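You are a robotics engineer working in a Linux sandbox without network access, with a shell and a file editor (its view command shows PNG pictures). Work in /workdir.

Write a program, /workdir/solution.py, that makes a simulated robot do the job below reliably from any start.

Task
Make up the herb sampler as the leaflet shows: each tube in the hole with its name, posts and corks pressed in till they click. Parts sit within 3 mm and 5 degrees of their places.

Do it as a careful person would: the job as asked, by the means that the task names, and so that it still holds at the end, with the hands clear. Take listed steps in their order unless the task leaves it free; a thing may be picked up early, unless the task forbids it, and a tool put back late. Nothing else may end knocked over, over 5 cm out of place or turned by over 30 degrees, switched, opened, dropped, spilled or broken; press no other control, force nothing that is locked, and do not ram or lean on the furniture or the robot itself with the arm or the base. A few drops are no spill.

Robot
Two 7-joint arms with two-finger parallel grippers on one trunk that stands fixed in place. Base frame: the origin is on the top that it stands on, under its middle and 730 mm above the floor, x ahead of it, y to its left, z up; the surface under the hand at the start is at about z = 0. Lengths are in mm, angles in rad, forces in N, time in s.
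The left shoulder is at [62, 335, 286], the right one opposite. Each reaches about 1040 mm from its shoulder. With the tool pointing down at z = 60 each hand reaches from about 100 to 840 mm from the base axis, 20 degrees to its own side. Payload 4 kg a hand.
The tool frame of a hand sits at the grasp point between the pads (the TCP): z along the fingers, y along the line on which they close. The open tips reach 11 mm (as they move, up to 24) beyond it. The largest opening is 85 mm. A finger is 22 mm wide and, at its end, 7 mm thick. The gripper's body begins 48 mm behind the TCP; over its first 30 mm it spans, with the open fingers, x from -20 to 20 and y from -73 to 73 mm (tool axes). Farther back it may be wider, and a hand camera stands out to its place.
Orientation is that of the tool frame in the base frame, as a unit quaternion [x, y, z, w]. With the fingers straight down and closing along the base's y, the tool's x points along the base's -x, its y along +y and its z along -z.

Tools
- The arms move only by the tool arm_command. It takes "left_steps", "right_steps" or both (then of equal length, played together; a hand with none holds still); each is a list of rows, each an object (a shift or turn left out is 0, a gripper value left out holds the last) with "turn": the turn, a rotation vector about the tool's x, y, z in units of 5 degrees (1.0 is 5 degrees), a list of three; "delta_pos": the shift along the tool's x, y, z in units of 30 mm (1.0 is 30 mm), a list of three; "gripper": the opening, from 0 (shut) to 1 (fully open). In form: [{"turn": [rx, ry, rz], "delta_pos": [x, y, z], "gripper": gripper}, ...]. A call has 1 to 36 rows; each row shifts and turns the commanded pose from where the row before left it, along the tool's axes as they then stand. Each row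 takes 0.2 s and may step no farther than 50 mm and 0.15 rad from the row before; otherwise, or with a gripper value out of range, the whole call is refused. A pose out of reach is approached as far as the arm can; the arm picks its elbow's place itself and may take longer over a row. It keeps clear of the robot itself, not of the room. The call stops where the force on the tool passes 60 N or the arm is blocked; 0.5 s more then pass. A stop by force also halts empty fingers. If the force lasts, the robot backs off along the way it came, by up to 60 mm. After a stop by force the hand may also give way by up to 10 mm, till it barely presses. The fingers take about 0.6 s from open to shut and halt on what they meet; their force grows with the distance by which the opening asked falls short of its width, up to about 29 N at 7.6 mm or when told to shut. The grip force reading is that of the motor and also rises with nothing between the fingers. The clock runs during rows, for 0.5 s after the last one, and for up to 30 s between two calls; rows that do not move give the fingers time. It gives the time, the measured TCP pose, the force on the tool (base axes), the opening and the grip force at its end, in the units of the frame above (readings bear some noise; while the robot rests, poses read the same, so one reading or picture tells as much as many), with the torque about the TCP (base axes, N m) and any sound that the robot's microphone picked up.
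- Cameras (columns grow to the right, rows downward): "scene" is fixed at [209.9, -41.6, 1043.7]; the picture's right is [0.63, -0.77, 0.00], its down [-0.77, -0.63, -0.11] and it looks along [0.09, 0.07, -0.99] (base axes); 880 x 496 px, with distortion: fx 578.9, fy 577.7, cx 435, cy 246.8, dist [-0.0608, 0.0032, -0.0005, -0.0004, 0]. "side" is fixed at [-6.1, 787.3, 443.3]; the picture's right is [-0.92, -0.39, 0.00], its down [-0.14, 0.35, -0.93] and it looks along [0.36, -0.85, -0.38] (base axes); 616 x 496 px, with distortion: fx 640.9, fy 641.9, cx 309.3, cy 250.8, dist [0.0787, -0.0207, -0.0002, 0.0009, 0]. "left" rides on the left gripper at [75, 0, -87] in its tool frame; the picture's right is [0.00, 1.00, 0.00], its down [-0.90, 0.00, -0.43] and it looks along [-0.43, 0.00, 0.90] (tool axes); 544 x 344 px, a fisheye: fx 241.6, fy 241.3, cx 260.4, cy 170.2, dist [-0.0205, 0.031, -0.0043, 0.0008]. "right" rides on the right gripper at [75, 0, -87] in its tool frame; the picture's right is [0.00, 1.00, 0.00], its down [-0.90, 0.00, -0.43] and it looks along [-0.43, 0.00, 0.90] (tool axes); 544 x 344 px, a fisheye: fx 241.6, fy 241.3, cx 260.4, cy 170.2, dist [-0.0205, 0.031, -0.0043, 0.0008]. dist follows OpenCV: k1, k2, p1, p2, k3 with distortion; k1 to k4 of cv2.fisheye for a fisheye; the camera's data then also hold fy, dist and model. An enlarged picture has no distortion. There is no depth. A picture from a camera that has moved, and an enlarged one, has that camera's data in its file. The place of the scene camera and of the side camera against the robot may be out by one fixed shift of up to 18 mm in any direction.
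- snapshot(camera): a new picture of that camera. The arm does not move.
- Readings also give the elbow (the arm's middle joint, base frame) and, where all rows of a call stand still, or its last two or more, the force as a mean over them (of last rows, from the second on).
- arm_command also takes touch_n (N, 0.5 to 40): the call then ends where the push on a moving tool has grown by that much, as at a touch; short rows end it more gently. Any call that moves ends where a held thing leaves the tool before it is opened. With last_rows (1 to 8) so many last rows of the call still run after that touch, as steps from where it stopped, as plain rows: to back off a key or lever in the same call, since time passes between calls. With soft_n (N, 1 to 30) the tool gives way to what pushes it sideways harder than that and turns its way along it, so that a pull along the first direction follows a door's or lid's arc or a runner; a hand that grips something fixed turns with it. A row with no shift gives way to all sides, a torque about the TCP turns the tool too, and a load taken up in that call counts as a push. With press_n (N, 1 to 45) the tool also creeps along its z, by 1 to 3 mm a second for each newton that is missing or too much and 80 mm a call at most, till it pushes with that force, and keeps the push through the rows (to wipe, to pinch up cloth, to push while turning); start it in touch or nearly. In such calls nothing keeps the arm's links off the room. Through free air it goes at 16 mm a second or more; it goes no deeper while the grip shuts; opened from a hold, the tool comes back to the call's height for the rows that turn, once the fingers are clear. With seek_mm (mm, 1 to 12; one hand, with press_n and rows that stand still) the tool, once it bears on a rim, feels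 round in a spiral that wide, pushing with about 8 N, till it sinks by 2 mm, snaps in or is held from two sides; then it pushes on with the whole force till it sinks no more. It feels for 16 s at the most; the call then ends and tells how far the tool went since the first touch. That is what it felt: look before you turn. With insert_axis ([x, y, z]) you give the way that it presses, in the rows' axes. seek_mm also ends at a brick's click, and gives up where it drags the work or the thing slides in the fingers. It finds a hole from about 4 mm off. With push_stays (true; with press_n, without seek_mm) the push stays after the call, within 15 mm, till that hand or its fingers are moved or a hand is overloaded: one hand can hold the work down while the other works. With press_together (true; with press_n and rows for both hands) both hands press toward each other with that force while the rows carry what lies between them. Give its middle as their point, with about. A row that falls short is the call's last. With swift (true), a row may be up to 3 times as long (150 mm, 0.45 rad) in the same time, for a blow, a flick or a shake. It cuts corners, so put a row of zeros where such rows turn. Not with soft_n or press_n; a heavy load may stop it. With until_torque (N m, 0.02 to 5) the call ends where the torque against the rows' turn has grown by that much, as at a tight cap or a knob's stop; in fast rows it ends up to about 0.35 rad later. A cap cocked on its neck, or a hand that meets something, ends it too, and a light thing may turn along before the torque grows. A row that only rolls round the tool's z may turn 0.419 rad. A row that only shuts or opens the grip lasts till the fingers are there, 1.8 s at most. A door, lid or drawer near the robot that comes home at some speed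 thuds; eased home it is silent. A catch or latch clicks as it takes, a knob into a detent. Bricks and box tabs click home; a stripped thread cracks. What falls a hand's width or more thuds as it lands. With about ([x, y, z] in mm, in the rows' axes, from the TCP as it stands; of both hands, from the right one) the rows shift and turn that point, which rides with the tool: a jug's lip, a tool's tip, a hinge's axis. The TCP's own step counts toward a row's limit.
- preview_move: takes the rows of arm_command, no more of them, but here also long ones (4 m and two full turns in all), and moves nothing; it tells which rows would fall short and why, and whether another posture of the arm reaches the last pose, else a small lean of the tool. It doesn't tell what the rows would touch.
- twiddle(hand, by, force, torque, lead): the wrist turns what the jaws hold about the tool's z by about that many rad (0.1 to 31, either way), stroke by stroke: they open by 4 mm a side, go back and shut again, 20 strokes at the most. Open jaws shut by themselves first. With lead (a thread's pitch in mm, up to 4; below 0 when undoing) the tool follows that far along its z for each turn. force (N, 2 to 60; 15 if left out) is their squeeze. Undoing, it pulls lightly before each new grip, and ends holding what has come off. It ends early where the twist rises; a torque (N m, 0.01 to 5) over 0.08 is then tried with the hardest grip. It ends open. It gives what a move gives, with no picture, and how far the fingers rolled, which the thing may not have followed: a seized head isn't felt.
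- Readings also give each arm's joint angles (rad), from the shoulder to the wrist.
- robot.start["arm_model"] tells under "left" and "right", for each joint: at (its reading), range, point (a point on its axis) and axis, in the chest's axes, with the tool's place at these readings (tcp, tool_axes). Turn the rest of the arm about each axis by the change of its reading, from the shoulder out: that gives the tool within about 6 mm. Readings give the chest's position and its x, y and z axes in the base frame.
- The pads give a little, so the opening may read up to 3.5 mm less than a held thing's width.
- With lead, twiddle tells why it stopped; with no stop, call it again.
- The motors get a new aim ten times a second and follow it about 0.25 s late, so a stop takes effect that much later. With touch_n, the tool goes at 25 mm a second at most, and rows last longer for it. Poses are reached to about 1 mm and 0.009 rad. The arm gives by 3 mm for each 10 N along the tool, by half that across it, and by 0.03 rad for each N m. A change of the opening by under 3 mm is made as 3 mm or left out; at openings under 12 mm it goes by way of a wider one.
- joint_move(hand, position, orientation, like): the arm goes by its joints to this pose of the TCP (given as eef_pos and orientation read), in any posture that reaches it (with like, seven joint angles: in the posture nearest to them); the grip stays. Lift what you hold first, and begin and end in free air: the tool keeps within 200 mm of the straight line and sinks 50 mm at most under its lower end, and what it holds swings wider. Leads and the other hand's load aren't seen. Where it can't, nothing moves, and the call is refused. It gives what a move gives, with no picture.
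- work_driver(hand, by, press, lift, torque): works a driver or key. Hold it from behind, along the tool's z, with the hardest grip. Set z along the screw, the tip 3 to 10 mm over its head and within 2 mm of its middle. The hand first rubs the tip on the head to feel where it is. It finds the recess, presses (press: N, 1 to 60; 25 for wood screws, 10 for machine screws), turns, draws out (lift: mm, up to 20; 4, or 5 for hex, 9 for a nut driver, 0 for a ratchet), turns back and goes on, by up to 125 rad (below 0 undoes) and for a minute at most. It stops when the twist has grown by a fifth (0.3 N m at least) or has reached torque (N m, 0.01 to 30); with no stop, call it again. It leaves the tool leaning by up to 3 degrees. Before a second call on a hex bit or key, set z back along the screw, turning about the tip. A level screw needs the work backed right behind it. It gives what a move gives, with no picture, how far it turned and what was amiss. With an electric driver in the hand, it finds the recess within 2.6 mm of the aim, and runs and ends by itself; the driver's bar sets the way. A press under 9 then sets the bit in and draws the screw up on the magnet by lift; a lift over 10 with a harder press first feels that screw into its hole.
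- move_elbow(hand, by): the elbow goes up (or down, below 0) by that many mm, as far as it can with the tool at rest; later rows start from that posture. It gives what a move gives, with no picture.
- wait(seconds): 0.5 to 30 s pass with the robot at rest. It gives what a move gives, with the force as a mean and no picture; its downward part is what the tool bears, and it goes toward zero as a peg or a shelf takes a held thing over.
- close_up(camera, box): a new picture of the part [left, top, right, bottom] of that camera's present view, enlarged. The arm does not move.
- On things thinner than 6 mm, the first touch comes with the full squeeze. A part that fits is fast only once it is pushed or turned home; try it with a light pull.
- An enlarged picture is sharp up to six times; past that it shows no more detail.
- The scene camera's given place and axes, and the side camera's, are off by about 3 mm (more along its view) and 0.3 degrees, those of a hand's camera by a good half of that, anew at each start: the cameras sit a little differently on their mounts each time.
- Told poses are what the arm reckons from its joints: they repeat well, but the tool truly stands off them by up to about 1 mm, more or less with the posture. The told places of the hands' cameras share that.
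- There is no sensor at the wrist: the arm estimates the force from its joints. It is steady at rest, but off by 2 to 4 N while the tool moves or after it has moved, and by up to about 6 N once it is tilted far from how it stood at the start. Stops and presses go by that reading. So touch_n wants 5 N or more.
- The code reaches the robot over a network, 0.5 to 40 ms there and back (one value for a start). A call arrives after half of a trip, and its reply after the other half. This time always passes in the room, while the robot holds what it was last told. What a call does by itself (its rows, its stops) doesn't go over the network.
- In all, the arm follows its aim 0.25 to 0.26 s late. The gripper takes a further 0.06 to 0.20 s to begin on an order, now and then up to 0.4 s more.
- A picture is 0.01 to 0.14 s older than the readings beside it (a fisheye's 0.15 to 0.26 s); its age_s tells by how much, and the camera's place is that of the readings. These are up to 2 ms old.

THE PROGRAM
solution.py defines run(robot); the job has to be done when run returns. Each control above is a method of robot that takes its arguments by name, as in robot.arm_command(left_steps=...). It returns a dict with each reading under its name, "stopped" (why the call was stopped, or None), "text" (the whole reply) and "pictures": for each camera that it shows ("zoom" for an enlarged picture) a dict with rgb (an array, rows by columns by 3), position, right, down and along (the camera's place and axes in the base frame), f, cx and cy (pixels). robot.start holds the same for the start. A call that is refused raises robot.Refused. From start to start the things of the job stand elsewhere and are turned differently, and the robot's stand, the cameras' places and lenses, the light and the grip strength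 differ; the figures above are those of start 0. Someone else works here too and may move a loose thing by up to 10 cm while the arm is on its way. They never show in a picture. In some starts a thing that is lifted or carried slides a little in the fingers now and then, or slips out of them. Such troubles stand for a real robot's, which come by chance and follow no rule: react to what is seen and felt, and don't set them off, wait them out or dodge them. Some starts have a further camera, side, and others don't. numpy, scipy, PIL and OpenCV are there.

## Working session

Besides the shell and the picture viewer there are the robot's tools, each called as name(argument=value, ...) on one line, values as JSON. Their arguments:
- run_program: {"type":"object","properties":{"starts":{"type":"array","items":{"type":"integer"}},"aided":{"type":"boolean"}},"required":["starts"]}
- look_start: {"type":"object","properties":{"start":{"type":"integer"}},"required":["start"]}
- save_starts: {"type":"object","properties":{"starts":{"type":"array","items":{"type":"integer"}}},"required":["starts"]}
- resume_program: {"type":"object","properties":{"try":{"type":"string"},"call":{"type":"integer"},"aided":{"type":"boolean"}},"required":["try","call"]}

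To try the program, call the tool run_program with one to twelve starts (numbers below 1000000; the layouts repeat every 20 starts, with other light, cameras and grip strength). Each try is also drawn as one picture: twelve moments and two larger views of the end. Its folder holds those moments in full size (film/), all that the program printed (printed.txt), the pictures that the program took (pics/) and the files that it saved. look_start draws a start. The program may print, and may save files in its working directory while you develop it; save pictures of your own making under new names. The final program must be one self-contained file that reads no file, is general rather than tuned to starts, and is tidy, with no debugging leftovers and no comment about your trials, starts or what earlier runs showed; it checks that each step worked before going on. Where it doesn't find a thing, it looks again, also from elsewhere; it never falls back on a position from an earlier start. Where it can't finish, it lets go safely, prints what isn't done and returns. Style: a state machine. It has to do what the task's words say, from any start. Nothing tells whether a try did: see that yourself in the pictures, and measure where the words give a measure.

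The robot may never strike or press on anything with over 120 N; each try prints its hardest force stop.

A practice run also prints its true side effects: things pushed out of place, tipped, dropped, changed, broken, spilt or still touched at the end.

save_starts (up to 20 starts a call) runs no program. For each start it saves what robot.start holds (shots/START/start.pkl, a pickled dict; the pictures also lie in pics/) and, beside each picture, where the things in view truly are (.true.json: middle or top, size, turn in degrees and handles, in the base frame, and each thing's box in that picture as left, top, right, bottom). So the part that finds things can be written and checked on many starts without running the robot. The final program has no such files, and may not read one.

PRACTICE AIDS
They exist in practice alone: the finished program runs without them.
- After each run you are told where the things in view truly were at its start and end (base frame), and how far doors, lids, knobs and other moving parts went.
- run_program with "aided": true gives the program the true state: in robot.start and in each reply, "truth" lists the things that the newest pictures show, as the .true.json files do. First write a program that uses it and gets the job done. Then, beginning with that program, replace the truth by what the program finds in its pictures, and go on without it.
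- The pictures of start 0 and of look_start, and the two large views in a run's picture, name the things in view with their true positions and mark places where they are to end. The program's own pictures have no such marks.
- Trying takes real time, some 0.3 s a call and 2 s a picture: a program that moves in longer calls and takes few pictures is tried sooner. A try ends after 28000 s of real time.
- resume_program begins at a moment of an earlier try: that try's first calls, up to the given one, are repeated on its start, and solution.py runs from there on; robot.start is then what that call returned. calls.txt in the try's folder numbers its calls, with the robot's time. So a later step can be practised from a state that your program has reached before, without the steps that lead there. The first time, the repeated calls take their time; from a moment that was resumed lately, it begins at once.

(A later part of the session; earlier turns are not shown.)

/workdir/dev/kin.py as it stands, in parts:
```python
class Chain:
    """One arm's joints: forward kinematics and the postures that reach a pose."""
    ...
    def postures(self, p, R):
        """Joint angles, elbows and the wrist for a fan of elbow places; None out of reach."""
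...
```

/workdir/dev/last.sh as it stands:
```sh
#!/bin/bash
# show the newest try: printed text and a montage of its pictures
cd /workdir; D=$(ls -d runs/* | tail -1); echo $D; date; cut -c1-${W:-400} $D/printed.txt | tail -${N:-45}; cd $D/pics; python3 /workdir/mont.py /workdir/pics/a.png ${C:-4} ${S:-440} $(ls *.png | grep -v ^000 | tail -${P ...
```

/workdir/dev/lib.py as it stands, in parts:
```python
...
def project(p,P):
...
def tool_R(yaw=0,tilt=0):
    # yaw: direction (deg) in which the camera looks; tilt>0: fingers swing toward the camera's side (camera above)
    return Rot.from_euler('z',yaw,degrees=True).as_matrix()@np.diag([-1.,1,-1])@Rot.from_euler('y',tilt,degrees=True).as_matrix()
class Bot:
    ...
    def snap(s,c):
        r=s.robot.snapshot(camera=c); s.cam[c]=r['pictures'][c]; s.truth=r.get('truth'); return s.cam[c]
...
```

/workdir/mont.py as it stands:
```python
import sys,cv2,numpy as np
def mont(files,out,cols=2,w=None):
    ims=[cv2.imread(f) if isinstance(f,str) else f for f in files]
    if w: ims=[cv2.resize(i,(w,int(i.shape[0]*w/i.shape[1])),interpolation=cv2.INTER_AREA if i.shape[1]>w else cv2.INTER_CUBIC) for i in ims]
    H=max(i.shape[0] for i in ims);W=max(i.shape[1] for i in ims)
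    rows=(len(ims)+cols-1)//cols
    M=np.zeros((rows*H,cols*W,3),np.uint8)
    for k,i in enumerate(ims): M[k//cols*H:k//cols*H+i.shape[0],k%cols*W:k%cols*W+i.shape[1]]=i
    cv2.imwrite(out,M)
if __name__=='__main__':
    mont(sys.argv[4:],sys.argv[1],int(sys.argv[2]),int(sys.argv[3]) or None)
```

run_program(starts=[1], aided=true)

```text
start 1: the program ran to its end; ended at 119 s after 82 calls; force stops 0; side effects: none; picture: runs/013_start1/film.png
truly, at the start (base frame, mm): rack rail middle [390.0, -10.0, 16.0], turned -90.0 degrees; mint tube middle [330.0, 190.0, 68.0], turned -120.0 degrees; camomile tube middle [260.0, 310.0, 68.0], turned -105.0 degrees; hibiscus tube middle [330.0, 250.0, 68.0], turned -90.0 degrees; lavender tube middle [260.0, 250.0, 68.0], turned -75.0 degrees; marigold tube middle [260.0, 190.0, 68.0], turned -60.0 degrees; rack post middle [438.0, -151.0, 19.0], turned 106.0 degrees; rack post middle [315.0, -296.0, 19.0], turned 116.0 degrees; cork stopper middle [370.0, -237.0, 23.0], turned 92.0 degrees; cork stopper middle [362.0, -328.0, 23.0], turned -114.0 degrees; cork stopper middle [433.0, -286.0, 23.0], turned 21.0 degrees; cork stopper middle [320.0, -210.0, 23.0], turned -90.0 degrees; cork stopper middle [461.0, -345.0, 13.0], turned 89.0 degrees; rack base middle [270.0, -10.0, 21.0], turned -90.0 degrees; sampler board middle [330.0, -10.0, 19.0], turned -90.0 degrees; herb sampler leaflet middle [615.0, 34.0, 133.0], turned -92.0 degrees
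truly, at the end (base frame, mm): rack rail middle [390.0, -10.0, 16.0], turned -90.0 degrees; mint tube middle [330.0, 190.0, 68.0], turned -121.0 degrees; camomile tube middle [260.0, 310.0, 68.0], turned -105.0 degrees; hibiscus tube middle [331.0, 250.0, 68.0], turned -89.0 degrees; lavender tube middle [260.0, 250.0, 68.0], turned -75.0 degrees; marigold tube middle [260.0, 191.0, 68.0], turned -60.0 degrees; rack post middle [438.0, -151.0, 19.0], turned 106.0 degrees; rack post middle [315.0, -296.0, 19.0], turned 116.0 degrees; cork stopper middle [331.0, 250.0, 126.0], turned 93.0 degrees; cork stopper middle [326.0, 189.0, 132.0], turned -110.0 degrees; cork stopper middle [257.0, 189.0, 132.0], turned 28.0 degrees; cork stopper middle [257.0, 250.0, 132.0], turned -89.0 degrees; cork stopper middle [461.0, -345.0, 13.0], turned 89.0 degrees; rack base middle [270.0, -10.0, 21.0], turned -90.0 degrees; sampler board middle [330.0, -10.0, 19.0], turned -90.0 degrees; herb sampler leaflet middle [615.0, 34.0, 133.0], turned -92.0 degrees
t touch: [-0.3, 0.1, -0.5]']
None
grip44 t 92.4 [333.3, 190.0, 160.5] F [0.4, 0.2, 0.0] w 44.5 0.2 []
 ->[333. 190. 220.] t 93.5 [332.4, 188.3, 214.3] F [0.0, 0.1, 0.1] w 44.5 0.0 []
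    [('cork s', 331, 250, 126, 93, 0), ('cork s', 326, 189, 132, -110, 35), ('cork s', 433, -286, 23, 21, 0), ('cork s', 257, 250, 132, -89, 24), ('cork s', 461, -345, 13, 89, 0)]
    [('mint t', 330, 190, 68, -121, 0), ('camomi', 260, 310, 68, -105, 0), ('hibisc', 331, 250, 68, -89, 0), ('lavend', 260, 250, 68, -75, 0), ('marigo', 260, 190, 68, -60, 0)]
 ->[ 433 -286  220] t 96.2 [431.4, -286.0, 219.5] F [-0.2, 0.9, 0.7] w 44.5 0.1 []
 ->[ 433 -286   70] t 97.5 [432.6, -287.0, 70.0] F [0.6, 0.0, 0.3] w 44.5 0.0 []
 ->[ 433 -286   46] t 98.9 [432.7, -286.2, 46.2] F [-0.2, -0.6, 0.8] w 44.5 0.1 []
grip0 t 100.5 [433.2, -285.8, 46.0] F [-0.2, 0.0, -0.2] w 28.2 28.4 []
 ->[ 433 -286  200] t 101.8 [433.3, -286.4, 199.7] F [1.3, -0.1, 0.3] w 28.2 29.2 []
 ->[262.2 190.  200. ] t 104.9 [261.2, 189.5, 200.0] F [0.3, -1.5, 0.8] w 28.2 29.0 []
 ->[262.2 190.  170. ] t 105.6 [263.0, 189.6, 170.7] F [0.6, -0.6, 0.4] w 28.2 28.5 []
 ->[262.2 190.  140. ] t 107.8 [263.1, 189.8, 161.2] F [-0.4, -0.8, 1.0] w 28.2 28.7 ['stopped in row 8 (right hand): the force on the tool changed']
    [('cork s', 331, 250, 126, 93, 0), ('cork s', 326, 189, 132, -110, 35), ('cork s', 263, 190, 138, 22, 0), ('cork s', 257, 250, 132, -89, 24), ('cork s', 461, -345, 13, 89, 0)]
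    [('mint t', 330, 190, 68, -121, 0), ('camomi', 260, 310, 68, -105, 0), ('hibisc', 331, 250, 68, -89, 0), ('lavend', 260, 250, 68, -75, 0), ('marigo', 260, 190, 68, -60, 0)]
press6 t 109.5 [263.5, 190.2, 161.0] F [0.4, -0.9, 6.4] w 28.2 28.7 []
press10 t 111.2 [263.7, 191.0, 160.7] F [1.0, -1.6, 9.6] w 28.2 28.9 []
press14 t 112.9 [264.6, 192.1, 160.7] F [1.5, -0.6, 14.1] w 28.2 29.1 []
press18 t 114.6 [264.5, 192.5, 160.5] F [0.6, -1.6, 17.9] w 28.2 28.9 []
press22 t 116.3 [264.8, 192.5, 156.5] F [1.6, -0.2, 21.0] w 28.2 27.7 []
grip44 t 117.8 [264.6, 192.5, 156.7] F [0.8, 0.1, 0.7] w 44.5 0.1 []
 ->[262.2 190.  220. ] t 118.9 [261.1, 188.3, 207.6] F [-0.5, -0.2, 0.3] w 44.5 0.1 []
    [('cork s', 331, 250, 126, 93, 0), ('cork s', 326, 189, 132, -110, 35), ('cork s', 257, 189, 132, 28, 36), ('cork s', 257, 250, 132, -89, 24), ('cork s', 461, -345, 13, 89, 0)]
    [('mint t', 330, 190, 68, -121, 0), ('camomi', 260, 310, 68, -105, 0), ('hibisc', 331, 250, 68, -89, 0), ('lavend', 260, 250, 68, -75, 0), ('marigo', 260, 191, 68, -60, 0)]
```

```bash
cd /workdir; N=80 W=230 P=24 C=6 S=320 dev/last.sh | head -62
```

```text
runs/013_start1
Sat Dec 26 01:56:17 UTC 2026
 J->[330. 520. 350.] t 3.4 [329.5, 520.5, 349.9] F [0.2, -0.6, 1.6] w 85.1 0.0 []
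grip44 t 4.5 [419.4, -345.7, 335.5] F [-0.1, 0.2, 0.0] w 44.5 0.0 []
 J->[ 370. -237.  150.] t 8.2 [369.6, -236.8, 149.6] F [0.7, -0.4, 0.2] w 44.5 0.1 []
 ->[ 370 -237   70] t 9.1 [371.1, -237.7, 70.7] F [0.0, -1.0, 0.9] w 44.5 0.0 []
 ->[ 370 -237   46] t 10.6 [369.9, -237.1, 45.8] F [0.3, -0.2, 0.4] w 44.5 0.0 []
grip0 t 12.0 [369.6, -237.3, 45.3] F [0.0, -0.5, 1.7] w 28.2 28.6 []
 ->[ 370 -237  200] t 13.3 [370.5, -236.1, 200.9] F [0.2, -0.6, -0.5] w 28.2 29.1 []
 ->[330 250 200] t 16.0 [330.3, 249.8, 201.0] F [1.8, -0.6, -0.8] w 28.2 29.0 []
 ->[330 250 170] t 16.8 [328.6, 250.4, 170.3] F [1.0, -0.8, 0.0] w 28.2 28.4 []
 ->[330 250 140] t 20.2 [330.6, 250.2, 149.9] F [0.1, -0.8, 1.5] w 28.2 29.1 ['stopped in row 14 (right hand): the force on the tool change']
    [('cork s', 331, 251, 127, 92, 0), ('cork s', 362, -328, 23, -114, 0), ('cork s', 433, -286, 23, 21, 0), ('cork s', 320, -210, 23, -90, 0), ('cork s', 461, -345, 13, 89, 0)]
    [('mint t', 330, 190, 68, -120, 0), ('camomi', 260, 310, 68, -105, 0), ('hibisc', 330, 250, 68, -90, 0), ('lavend', 260, 250, 68, -75, 0), ('marigo', 260, 190, 68, -60, 0)]
press6 t 21.9 [330.8, 250.6, 149.8] F [0.1, -1.5, 5.8] w 28.2 29.2 []
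press10 t 23.6 [330.9, 250.9, 149.7] F [0.0, -1.4, 9.6] w 28.2 29.4 []
press14 t 25.3 [331.5, 251.9, 149.4] F [-0.5, -1.2, 14.7] w 28.2 28.6 []
press18 t 27.0 [331.3, 252.5, 149.3] F [-0.8, -1.3, 18.2] w 28.2 29.3 []
press22 t 28.7 [331.4, 252.6, 146.1] F [-0.1, -1.2, 19.7] w 28.2 28.6 ['heard: snap']
grip44 t 30.3 [331.0, 252.4, 146.0] F [1.1, -0.3, 1.1] w 44.5 0.2 []
 ->[330 250 220] t 31.2 [329.8, 248.0, 205.0] F [0.9, -0.1, -0.4] w 44.5 0.0 []
    [('cork s', 331, 250, 126, 93, 0), ('cork s', 362, -328, 23, -114, 0), ('cork s', 433, -286, 23, 21, 0), ('cork s', 320, -210, 23, -90, 0), ('cork s', 461, -345, 13, 89, 0)]
    [('mint t', 330, 190, 68, -120, 0), ('camomi', 260, 310, 68, -105, 0), ('hibisc', 331, 250, 68, -89, 0), ('lavend', 260, 250, 68, -75, 0), ('marigo', 260, 190, 68, -60, 0)]
 ->[ 320 -210  220] t 34.7 [319.9, -208.7, 221.9] F [1.2, -0.2, 0.0] w 44.5 0.2 []
 ->[ 320 -210   70] t 36.1 [319.6, -210.1, 69.8] F [0.6, -0.3, 0.7] w 44.5 0.0 []
 ->[ 320 -210   46] t 37.6 [320.2, -209.6, 46.2] F [0.0, 0.5, -0.3] w 44.5 0.1 []
grip0 t 38.7 [320.1, -209.7, 46.1] F [0.0, 0.6, -0.3] w 28.2 28.3 []
 ->[ 320 -210  200] t 40.0 [320.5, -210.9, 200.1] F [0.7, 0.0, -0.3] w 28.2 28.8 []
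 ->[261.5 250.  200. ] t 43.4 [261.1, 249.3, 199.1] F [0.5, -0.4, 0.4] w 28.2 28.9 []
 ->[261.5 250.  170. ] t 44.1 [261.9, 250.9, 170.5] F [1.6, -0.1, 0.4] w 28.2 28.9 []
 ->[261.5 250.  140. ] t 46.4 [262.3, 249.9, 161.2] F [0.7, 0.0, 1.0] w 28.2 29.1 ['stopped in row 8 (right hand): the force on the tool changed']
    [('cork s', 331, 250, 126, 93, 0), ('cork s', 362, -328, 23, -114, 0), ('cork s', 433, -286, 23, 21, 0), ('cork s', 263, 251, 138, -89, 0), ('cork s', 461, -345, 13, 89, 0)]
    [('mint t', 330, 190, 68, -120, 0), ('camomi', 260, 310, 68, -105, 0), ('hibisc', 331, 250, 68, -89, 0), ('lavend', 260, 250, 68, -75, 0), ('marigo', 260, 190, 68, -60, 0)]
press6 t 48.1 [262.1, 249.9, 161.0] F [1.0, 0.2, 5.8] w 28.2 28.6 []
press10 t 49.8 [262.5, 250.7, 161.1] F [0.9, -0.1, 10.3] w 28.2 28.7 []
press14 t 51.5 [263.1, 251.7, 160.9] F [1.9, -0.8, 13.2] w 28.2 28.4 []
press18 t 53.2 [263.7, 252.4, 160.1] F [2.8, -1.1, 18.1] w 28.2 29.0 []
press22 t 54.9 [264.4, 252.7, 159.3] F [1.9, -0.7, 21.3] w 28.5 28.6 []
grip44 t 56.2 [264.0, 252.7, 159.4] F [0.4, -0.4, -0.3] w 43.5 0.0 []
 ->[261.5 250.  220. ] t 57.9 [259.9, 247.9, 202.8] F [0.5, -1.5, -0.2] w 43.5 0.1 []
    [('cork s', 331, 250, 126, 93, 0), ('cork s', 362, -328, 23, -114, 0), ('cork s', 433, -286, 23, 21, 0), ('cork s', 257, 250, 132, -89, 24), ('cork s', 461, -345, 13, 89, 0)]
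    [('mint t', 330, 190, 68, -120, 0), ('camomi', 260, 310, 68, -105, 0), ('hibisc', 331, 250, 68, -89, 0), ('lavend', 260, 250, 68, -75, 0), ('marigo', 260, 190, 68, -60, 0)]
 ->[ 362 -328  220] t 61.9 [362.7, -326.3, 220.9] F [1.0, -0.3, -0.6] w 43.5 0.0 []
 ->[ 362 -328   70] t 63.2 [362.2, -329.5, 70.3] F [0.8, -0.7, 0.4] w 43.5 0.1 []
 ->[ 362 -328   46] t 64.7 [361.5, -327.0, 45.5] F [0.2, -0.6, 0.7] w 43.5 0.0 []
grip0 t 65.8 [361.6, -326.9, 45.6] F [0.4, -0.4, 0.3] w 28.2 28.7 []
 ->[ 362 -328  200] t 67.1 [361.9, -328.6, 200.1] F [0.8, -1.0, 0.4] w 28.2 28.9 []
 ->[333. 190. 200.] t 70.2 [333.4, 189.8, 200.8] F [0.1, 0.0, 0.4] w 28.2 28.7 []
 ->[333. 190. 170.] t 71.0 [333.4, 189.7, 170.0] F [0.6, 0.2, 0.5] w 28.2 29.0 []
 ->[333. 190. 140.] t 73.2 [333.8, 190.7, 160.6] F [0.5, 0.6, 0.9] w 28.2 28.5 ['stopped in row 8 (right hand): the force on the tool changed']
    [('cork s', 331, 250, 126, 93, 0), ('cork s', 334, 190, 138, -115, 0), ('cork s', 433, -286, 23, 21, 0), ('cork s', 257, 250, 132, -89, 24), ('cork s', 461, -345, 13, 89, 0)]
    [('mint t', 330, 190, 68, -120, 0), ('camomi', 260, 310, 68, -105, 0), ('hibisc', 331, 250, 68, -89, 0), ('lavend', 260, 250, 68, -75, 0), ('marigo', 260, 190, 68, -60, 0)]
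seek t 90.3 [333.6, 191.0, 159.9] F [0.6, 0.2, 9.1] w 28.2 28.9 ['the right tool went since the first touch: [-0.3, 0.1, -0.5]']
None
grip44 t 92.4 [333.3, 190.0, 160.5] F [0.4, 0.2, 0.0] w 44.5 0.2 []
 ->[333. 190. 220.] t 93.5 [332.4, 188.3, 214.3] F [0.0, 0.1, 0.1] w 44.5 0.0 []
    [('cork s', 331, 250, 126, 93, 0), ('cork s', 326, 189, 132, -110, 35), ('cork s', 433, -286, 23, 21, 0), ('cork s', 257, 250, 132, -89, 24), ('cork s', 461, -345, 13, 89, 0)]
    [('mint t', 330, 190, 68, -121, 0), ('camomi', 260, 310, 68, -105, 0), ('hibisc', 331, 250, 68, -89, 0), ('lavend', 260, 250, 68, -75, 0), ('marigo', 260, 190, 68, -60, 0)]
 ->[ 433 -286  220] t 96.2 [431.4, -286.0, 219.5] F [-0.2, 0.9, 0.7] w 44.5 0.1 []
 ->[ 433 -286   70] t 97.5 [432.6, -287.0, 70.0] F [0.6, 0.0, 0.3] w 44.5 0.0 []
 ->[ 433 -286   46] t 98.9 [432.7, -286.2, 46.2] F [-0.2, -0.6, 0.8] w 44.5 0.1 []
grip0 t 100.5 [433.2, -285.8, 46.0] F [-0.2, 0.0, -0.2] w 28.2 28.4 []
```

View /workdir/pics/a.png

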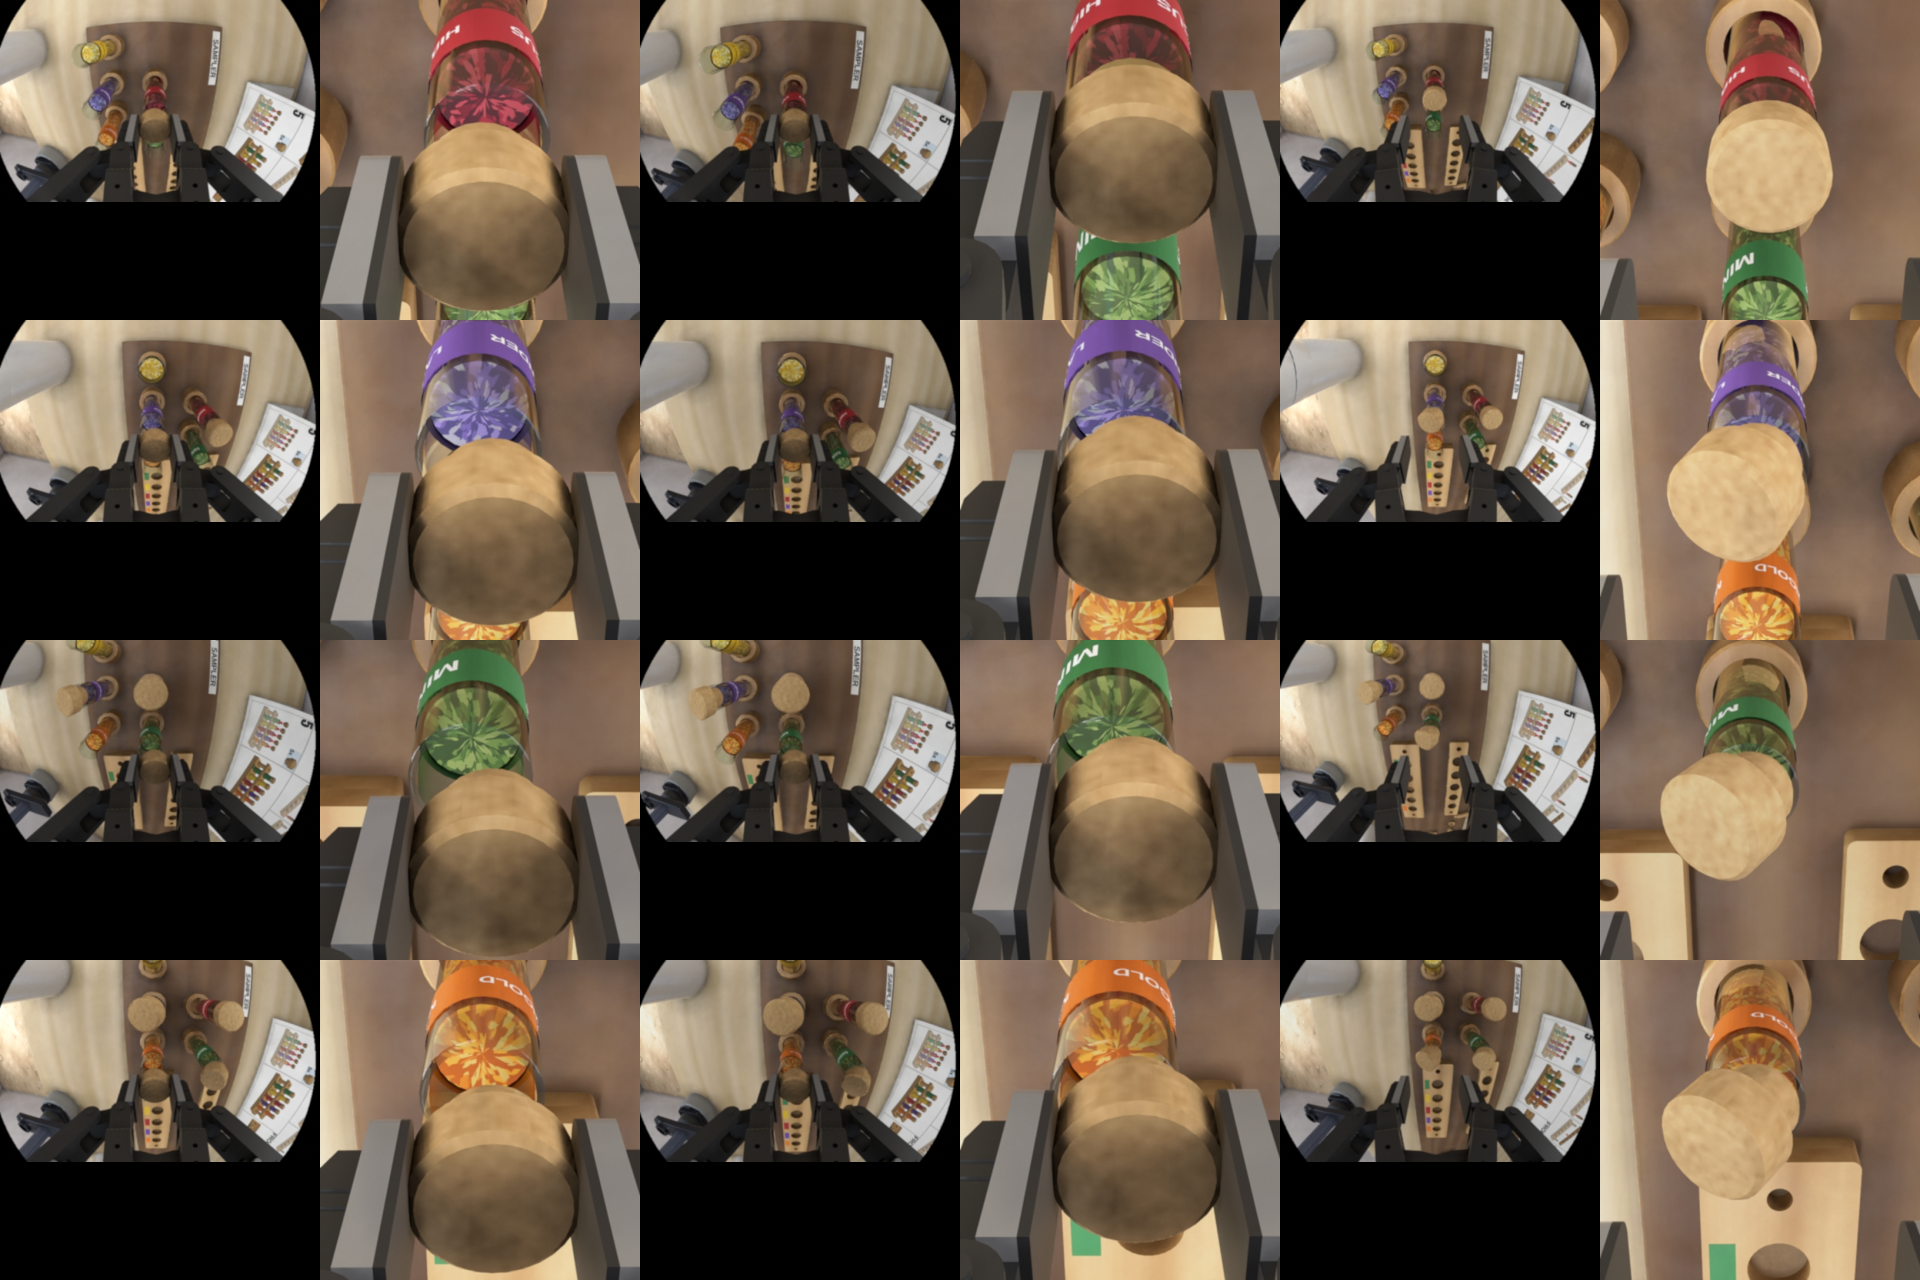

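```bash
cd /workdir/dev; cat > e2.py <<'E'
def run(robot):
    b=Bot(robot)
    T={t['name']:t for t in robot.start['truth']}
    bx,by=T['sampler board']['centre'][:2]
    for h,s in (('left',1),('right',-1)):
        ch=Chain(robot.start['arm_model'][h],np.array([0,0,285.8]))
        p=np.array([280,450.*s,300]); R=tool_R(-90*s); q,e,w=ch.postures(p,R)
        print(h,b.r[h+'_joint angles'],q[7])
        try: b.r=robot.joint_move(hand=h,position=list(p),orientation=list(Rot.from_matrix(R).as_quat()),like=list(q[7]))
        except robot.Refused as e: print('refused',e)
        print(b.r['t'],b.r[h+'_joint angles'],b.r['stopped'])
    p=b.snap('scene'); out={'truth':b.truth,'scene':p,'tiles':[]}
    for x in (-85,145):
        for y in (-335,-40,255):
            c=np.array([[bx+x+i*125,by+y+j*160,z] for i in(-1,1) for j in(-1,1) for z in (0,30)])
            u=project(p,c); H,W=p['rgb'].shape[:2]
            box=np.r_[np.maximum(u.min(0),0),np.minimum(u.max(0),[W,H])]
            r=robot.close_up(camera='scene',box=[int(v) for v in box]); z=r['pictures']['zoom']; print(box,z['rgb'].shape,z['f'])
    import json; json.dump(out['truth'],open('truth.json','w'))
E
cat lib.py kin.py e2.py > ../solution.py
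```

```text
(no output)
```

run_program(starts=[7,16], aided=true)

```text
start 7: the program ran to its end; ended at 23 s after 9 calls; force stops 0; side effects: none; picture: runs/014_start7/film.png
truly, at the start (base frame, mm): rack rail middle [366.0, -13.0, 16.0], turned 93.0 degrees; mint tube middle [330.0, 240.0, 68.0], turned -120.0 degrees; camomile tube middle [260.0, 360.0, 68.0], turned -105.0 degrees; hibiscus tube middle [330.0, 300.0, 68.0], turned -90.0 degrees; lavender tube middle [260.0, 300.0, 68.0], turned -75.0 degrees; marigold tube middle [260.0, 240.0, 68.0], turned -60.0 degrees; rack post middle [438.0, -42.0, 19.0], turned -137.0 degrees; rack post middle [429.0, -188.0, 19.0], turned 167.0 degrees; cork stopper middle [254.0, -211.0, 23.0], turned 180.0 degrees; cork stopper middle [403.0, -334.0, 13.0], turned 5.0 degrees; cork stopper middle [260.0, -266.0, 23.0], turned 39.0 degrees; cork stopper middle [449.0, 14.0, 23.0], turned -21.0 degrees; cork stopper middle [292.0, -314.0, 23.0], turned -85.0 degrees; herb sampler leaflet middle [599.0, -55.0, 133.0], turned -86.0 degrees; sampler board middle [330.0, 40.0, 19.0], turned -90.0 degrees; rack base middle [270.0, 40.0, 21.0], turned -90.0 degrees
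truly, at the end (base frame, mm): rack rail middle [366.0, -13.0, 16.0], turned 93.0 degrees; mint tube middle [330.0, 240.0, 68.0], turned -120.0 degrees; camomile tube middle [260.0, 360.0, 68.0], turned -105.0 degrees; hibiscus tube middle [330.0, 300.0, 68.0], turned -90.0 degrees; lavender tube middle [260.0, 300.0, 68.0], turned -75.0 degrees; marigold tube middle [260.0, 240.0, 68.0], turned -60.0 degrees; rack post middle [438.0, -42.0, 19.0], turned -137.0 degrees; rack post middle [429.0, -188.0, 19.0], turned 167.0 degrees; cork stopper middle [254.0, -211.0, 23.0], turned 180.0 degrees; cork stopper middle [403.0, -334.0, 13.0], turned 5.0 degrees; cork stopper middle [260.0, -266.0, 23.0], turned 39.0 degrees; cork stopper middle [449.0, 14.0, 23.0], turned -21.0 degrees; cork stopper middle [292.0, -314.0, 23.0], turned -85.0 degrees
left [0.323, 0.6, -0.365, 0.904, 0.202, 1.665, 2.532] [ 2.64  0.12  3.14  1.99  0.    1.27 -1.07]
10.7 [2.239, 0.14, 2.878, 2.005, -0.037, 1.269, -0.916] None
right [-0.764, 0.663, -1.499, 1.593, 0.661, 1.508, 2.377] [ 2.64  0.12  3.14  1.99 -0.    1.27 -1.07]
22.9 [2.269, 0.134, 2.904, 2.002, -0.033, 1.271, -0.92] None
[444.16 271.1  648.61 478.74] (497, 880, 3) 1135.6
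[340.52 178.32 537.02 370.23] (497, 880, 3) 1255.0
[247.42  94.62 432.83 271.47] (497, 880, 3) 1351.2
[519.02 194.73 715.77 387.72] (497, 880, 3) 1224.6
[417.89 108.87 606.74 288.55] (497, 880, 3) 1331.8
[323.99  31.6  503.88 196.9 ] (497, 880, 3) 1442.3

start 16: the program ran to its end; ended at 11 s after 9 calls; force stops 0; side effects: none; picture: runs/014_start16/film.png
truly, at the start (base frame, mm): rack rail middle [340.0, 40.0, 16.0], turned -90.0 degrees; mint tube middle [280.0, 240.0, 68.0], turned -120.0 degrees; camomile tube middle [210.0, 360.0, 68.0], turned -105.0 degrees; hibiscus tube middle [280.0, 300.0, 68.0], turned -90.0 degrees; lavender tube middle [210.0, 300.0, 68.0], turned -75.0 degrees; marigold tube middle [210.0, 240.0, 68.0], turned -60.0 degrees; rack post middle [333.0, -118.0, 19.0], turned 123.0 degrees; rack post middle [287.0, -258.0, 19.0], turned -105.0 degrees; cork stopper middle [370.0, -206.0, 23.0], turned -106.0 degrees; cork stopper middle [415.0, -258.0, 13.0], turned 78.0 degrees; cork stopper middle [218.0, -282.0, 23.0], turned -90.0 degrees; cork stopper middle [414.0, -131.0, 13.0], turned -100.0 degrees; cork stopper middle [339.0, -315.0, 23.0], turned 3.0 degrees; herb sampler leaflet middle [570.0, 8.0, 133.0], turned -89.0 degrees; sampler board middle [280.0, 40.0, 19.0], turned -90.0 degrees; rack base middle [220.0, 40.0, 21.0], turned -90.0 degrees
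truly, at the end (base frame, mm): rack rail middle [340.0, 40.0, 16.0], turned -90.0 degrees; mint tube middle [280.0, 240.0, 68.0], turned -120.0 degrees; camomile tube middle [210.0, 360.0, 68.0], turned -105.0 degrees; hibiscus tube middle [280.0, 300.0, 68.0], turned -90.0 degrees; lavender tube middle [210.0, 300.0, 68.0], turned -75.0 degrees; marigold tube middle [210.0, 240.0, 68.0], turned -60.0 degrees; rack post middle [333.0, -118.0, 19.0], turned 123.0 degrees; rack post middle [287.0, -258.0, 19.0], turned -105.0 degrees; cork stopper middle [370.0, -206.0, 23.0], turned -106.0 degrees; cork stopper middle [415.0, -258.0, 13.0], turned 78.0 degrees; cork stopper middle [218.0, -282.0, 23.0], turned -90.0 degrees; cork stopper middle [414.0, -131.0, 13.0], turned -100.0 degrees; cork stopper middle [339.0, -315.0, 23.0], turned 3.0 degrees; herb sampler leaflet middle [570.0, 8.0, 133.0], turned -89.0 degrees
left [0.276, 0.426, -0.496, 1.227, 0.197, 1.534, 2.403] [ 2.64  0.12  3.14  1.99  0.    1.27 -1.07]
10.3 [2.236, 0.138, 2.876, 2.004, -0.037, 1.269, -0.918] None
right [0.447, 0.565, 0.911, 1.429, -0.447, 1.363, -2.662] [ 2.64  0.12 -3.14  1.99  0.    1.27 -1.07]
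refused it found no way there; nothing moved
10.3 [0.447, 0.565, 0.911, 1.429, -0.447, 1.363, -2.662] None
[511.56 237.38 706.47 404.39] (497, 880, 3) 1760.2
[342.2  214.54 543.64 380.79] (497, 880, 3) 1793.2
[176.35 192.53 382.32 356.1 ] (497, 880, 3) 1801.4
[526.12 121.27 710.08 276.54] (497, 880, 3) 1900.1
[365.35 100.58 555.64 253.99] (497, 880, 3) 1944.0
[206.98  81.51 402.08 231.49] (497, 880, 3) 1966.6
```

```bash
cd /workdir; ls runs/014_start7/pics | head -30; python3 mont.py pics/a.png 2 880 runs/014_start7/pics/*00[4678]_*.png runs/014_start16/pics/*00[36]_*.png; ls runs/014_start16/pics/*.png
```

```text
000_left.json
000_left.png
000_right.json
000_right.png
000_scene.json
000_scene.png
000_side.json
000_side.png
005_scene.json
005_scene.png
006_zoom.json
006_zoom.png
007_zoom.json
007_zoom.png
008_zoom.json
008_zoom.png
009_zoom.json
009_zoom.png
010_zoom.json
010_zoom.png
011_zoom.json
011_zoom.png
runs/014_start16/pics/000_left.png
runs/014_start16/pics/000_right.png
runs/014_start16/pics/000_scene.png
runs/014_start16/pics/000_side.png
runs/014_start16/pics/004_scene.png
runs/014_start16/pics/005_zoom.png
runs/014_start16/pics/006_zoom.png
runs/014_start16/pics/007_zoom.png
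runs/014_start16/pics/008_zoom.png
runs/014_start16/pics/009_zoom.png
runs/014_start16/pics/010_zoom.png
```

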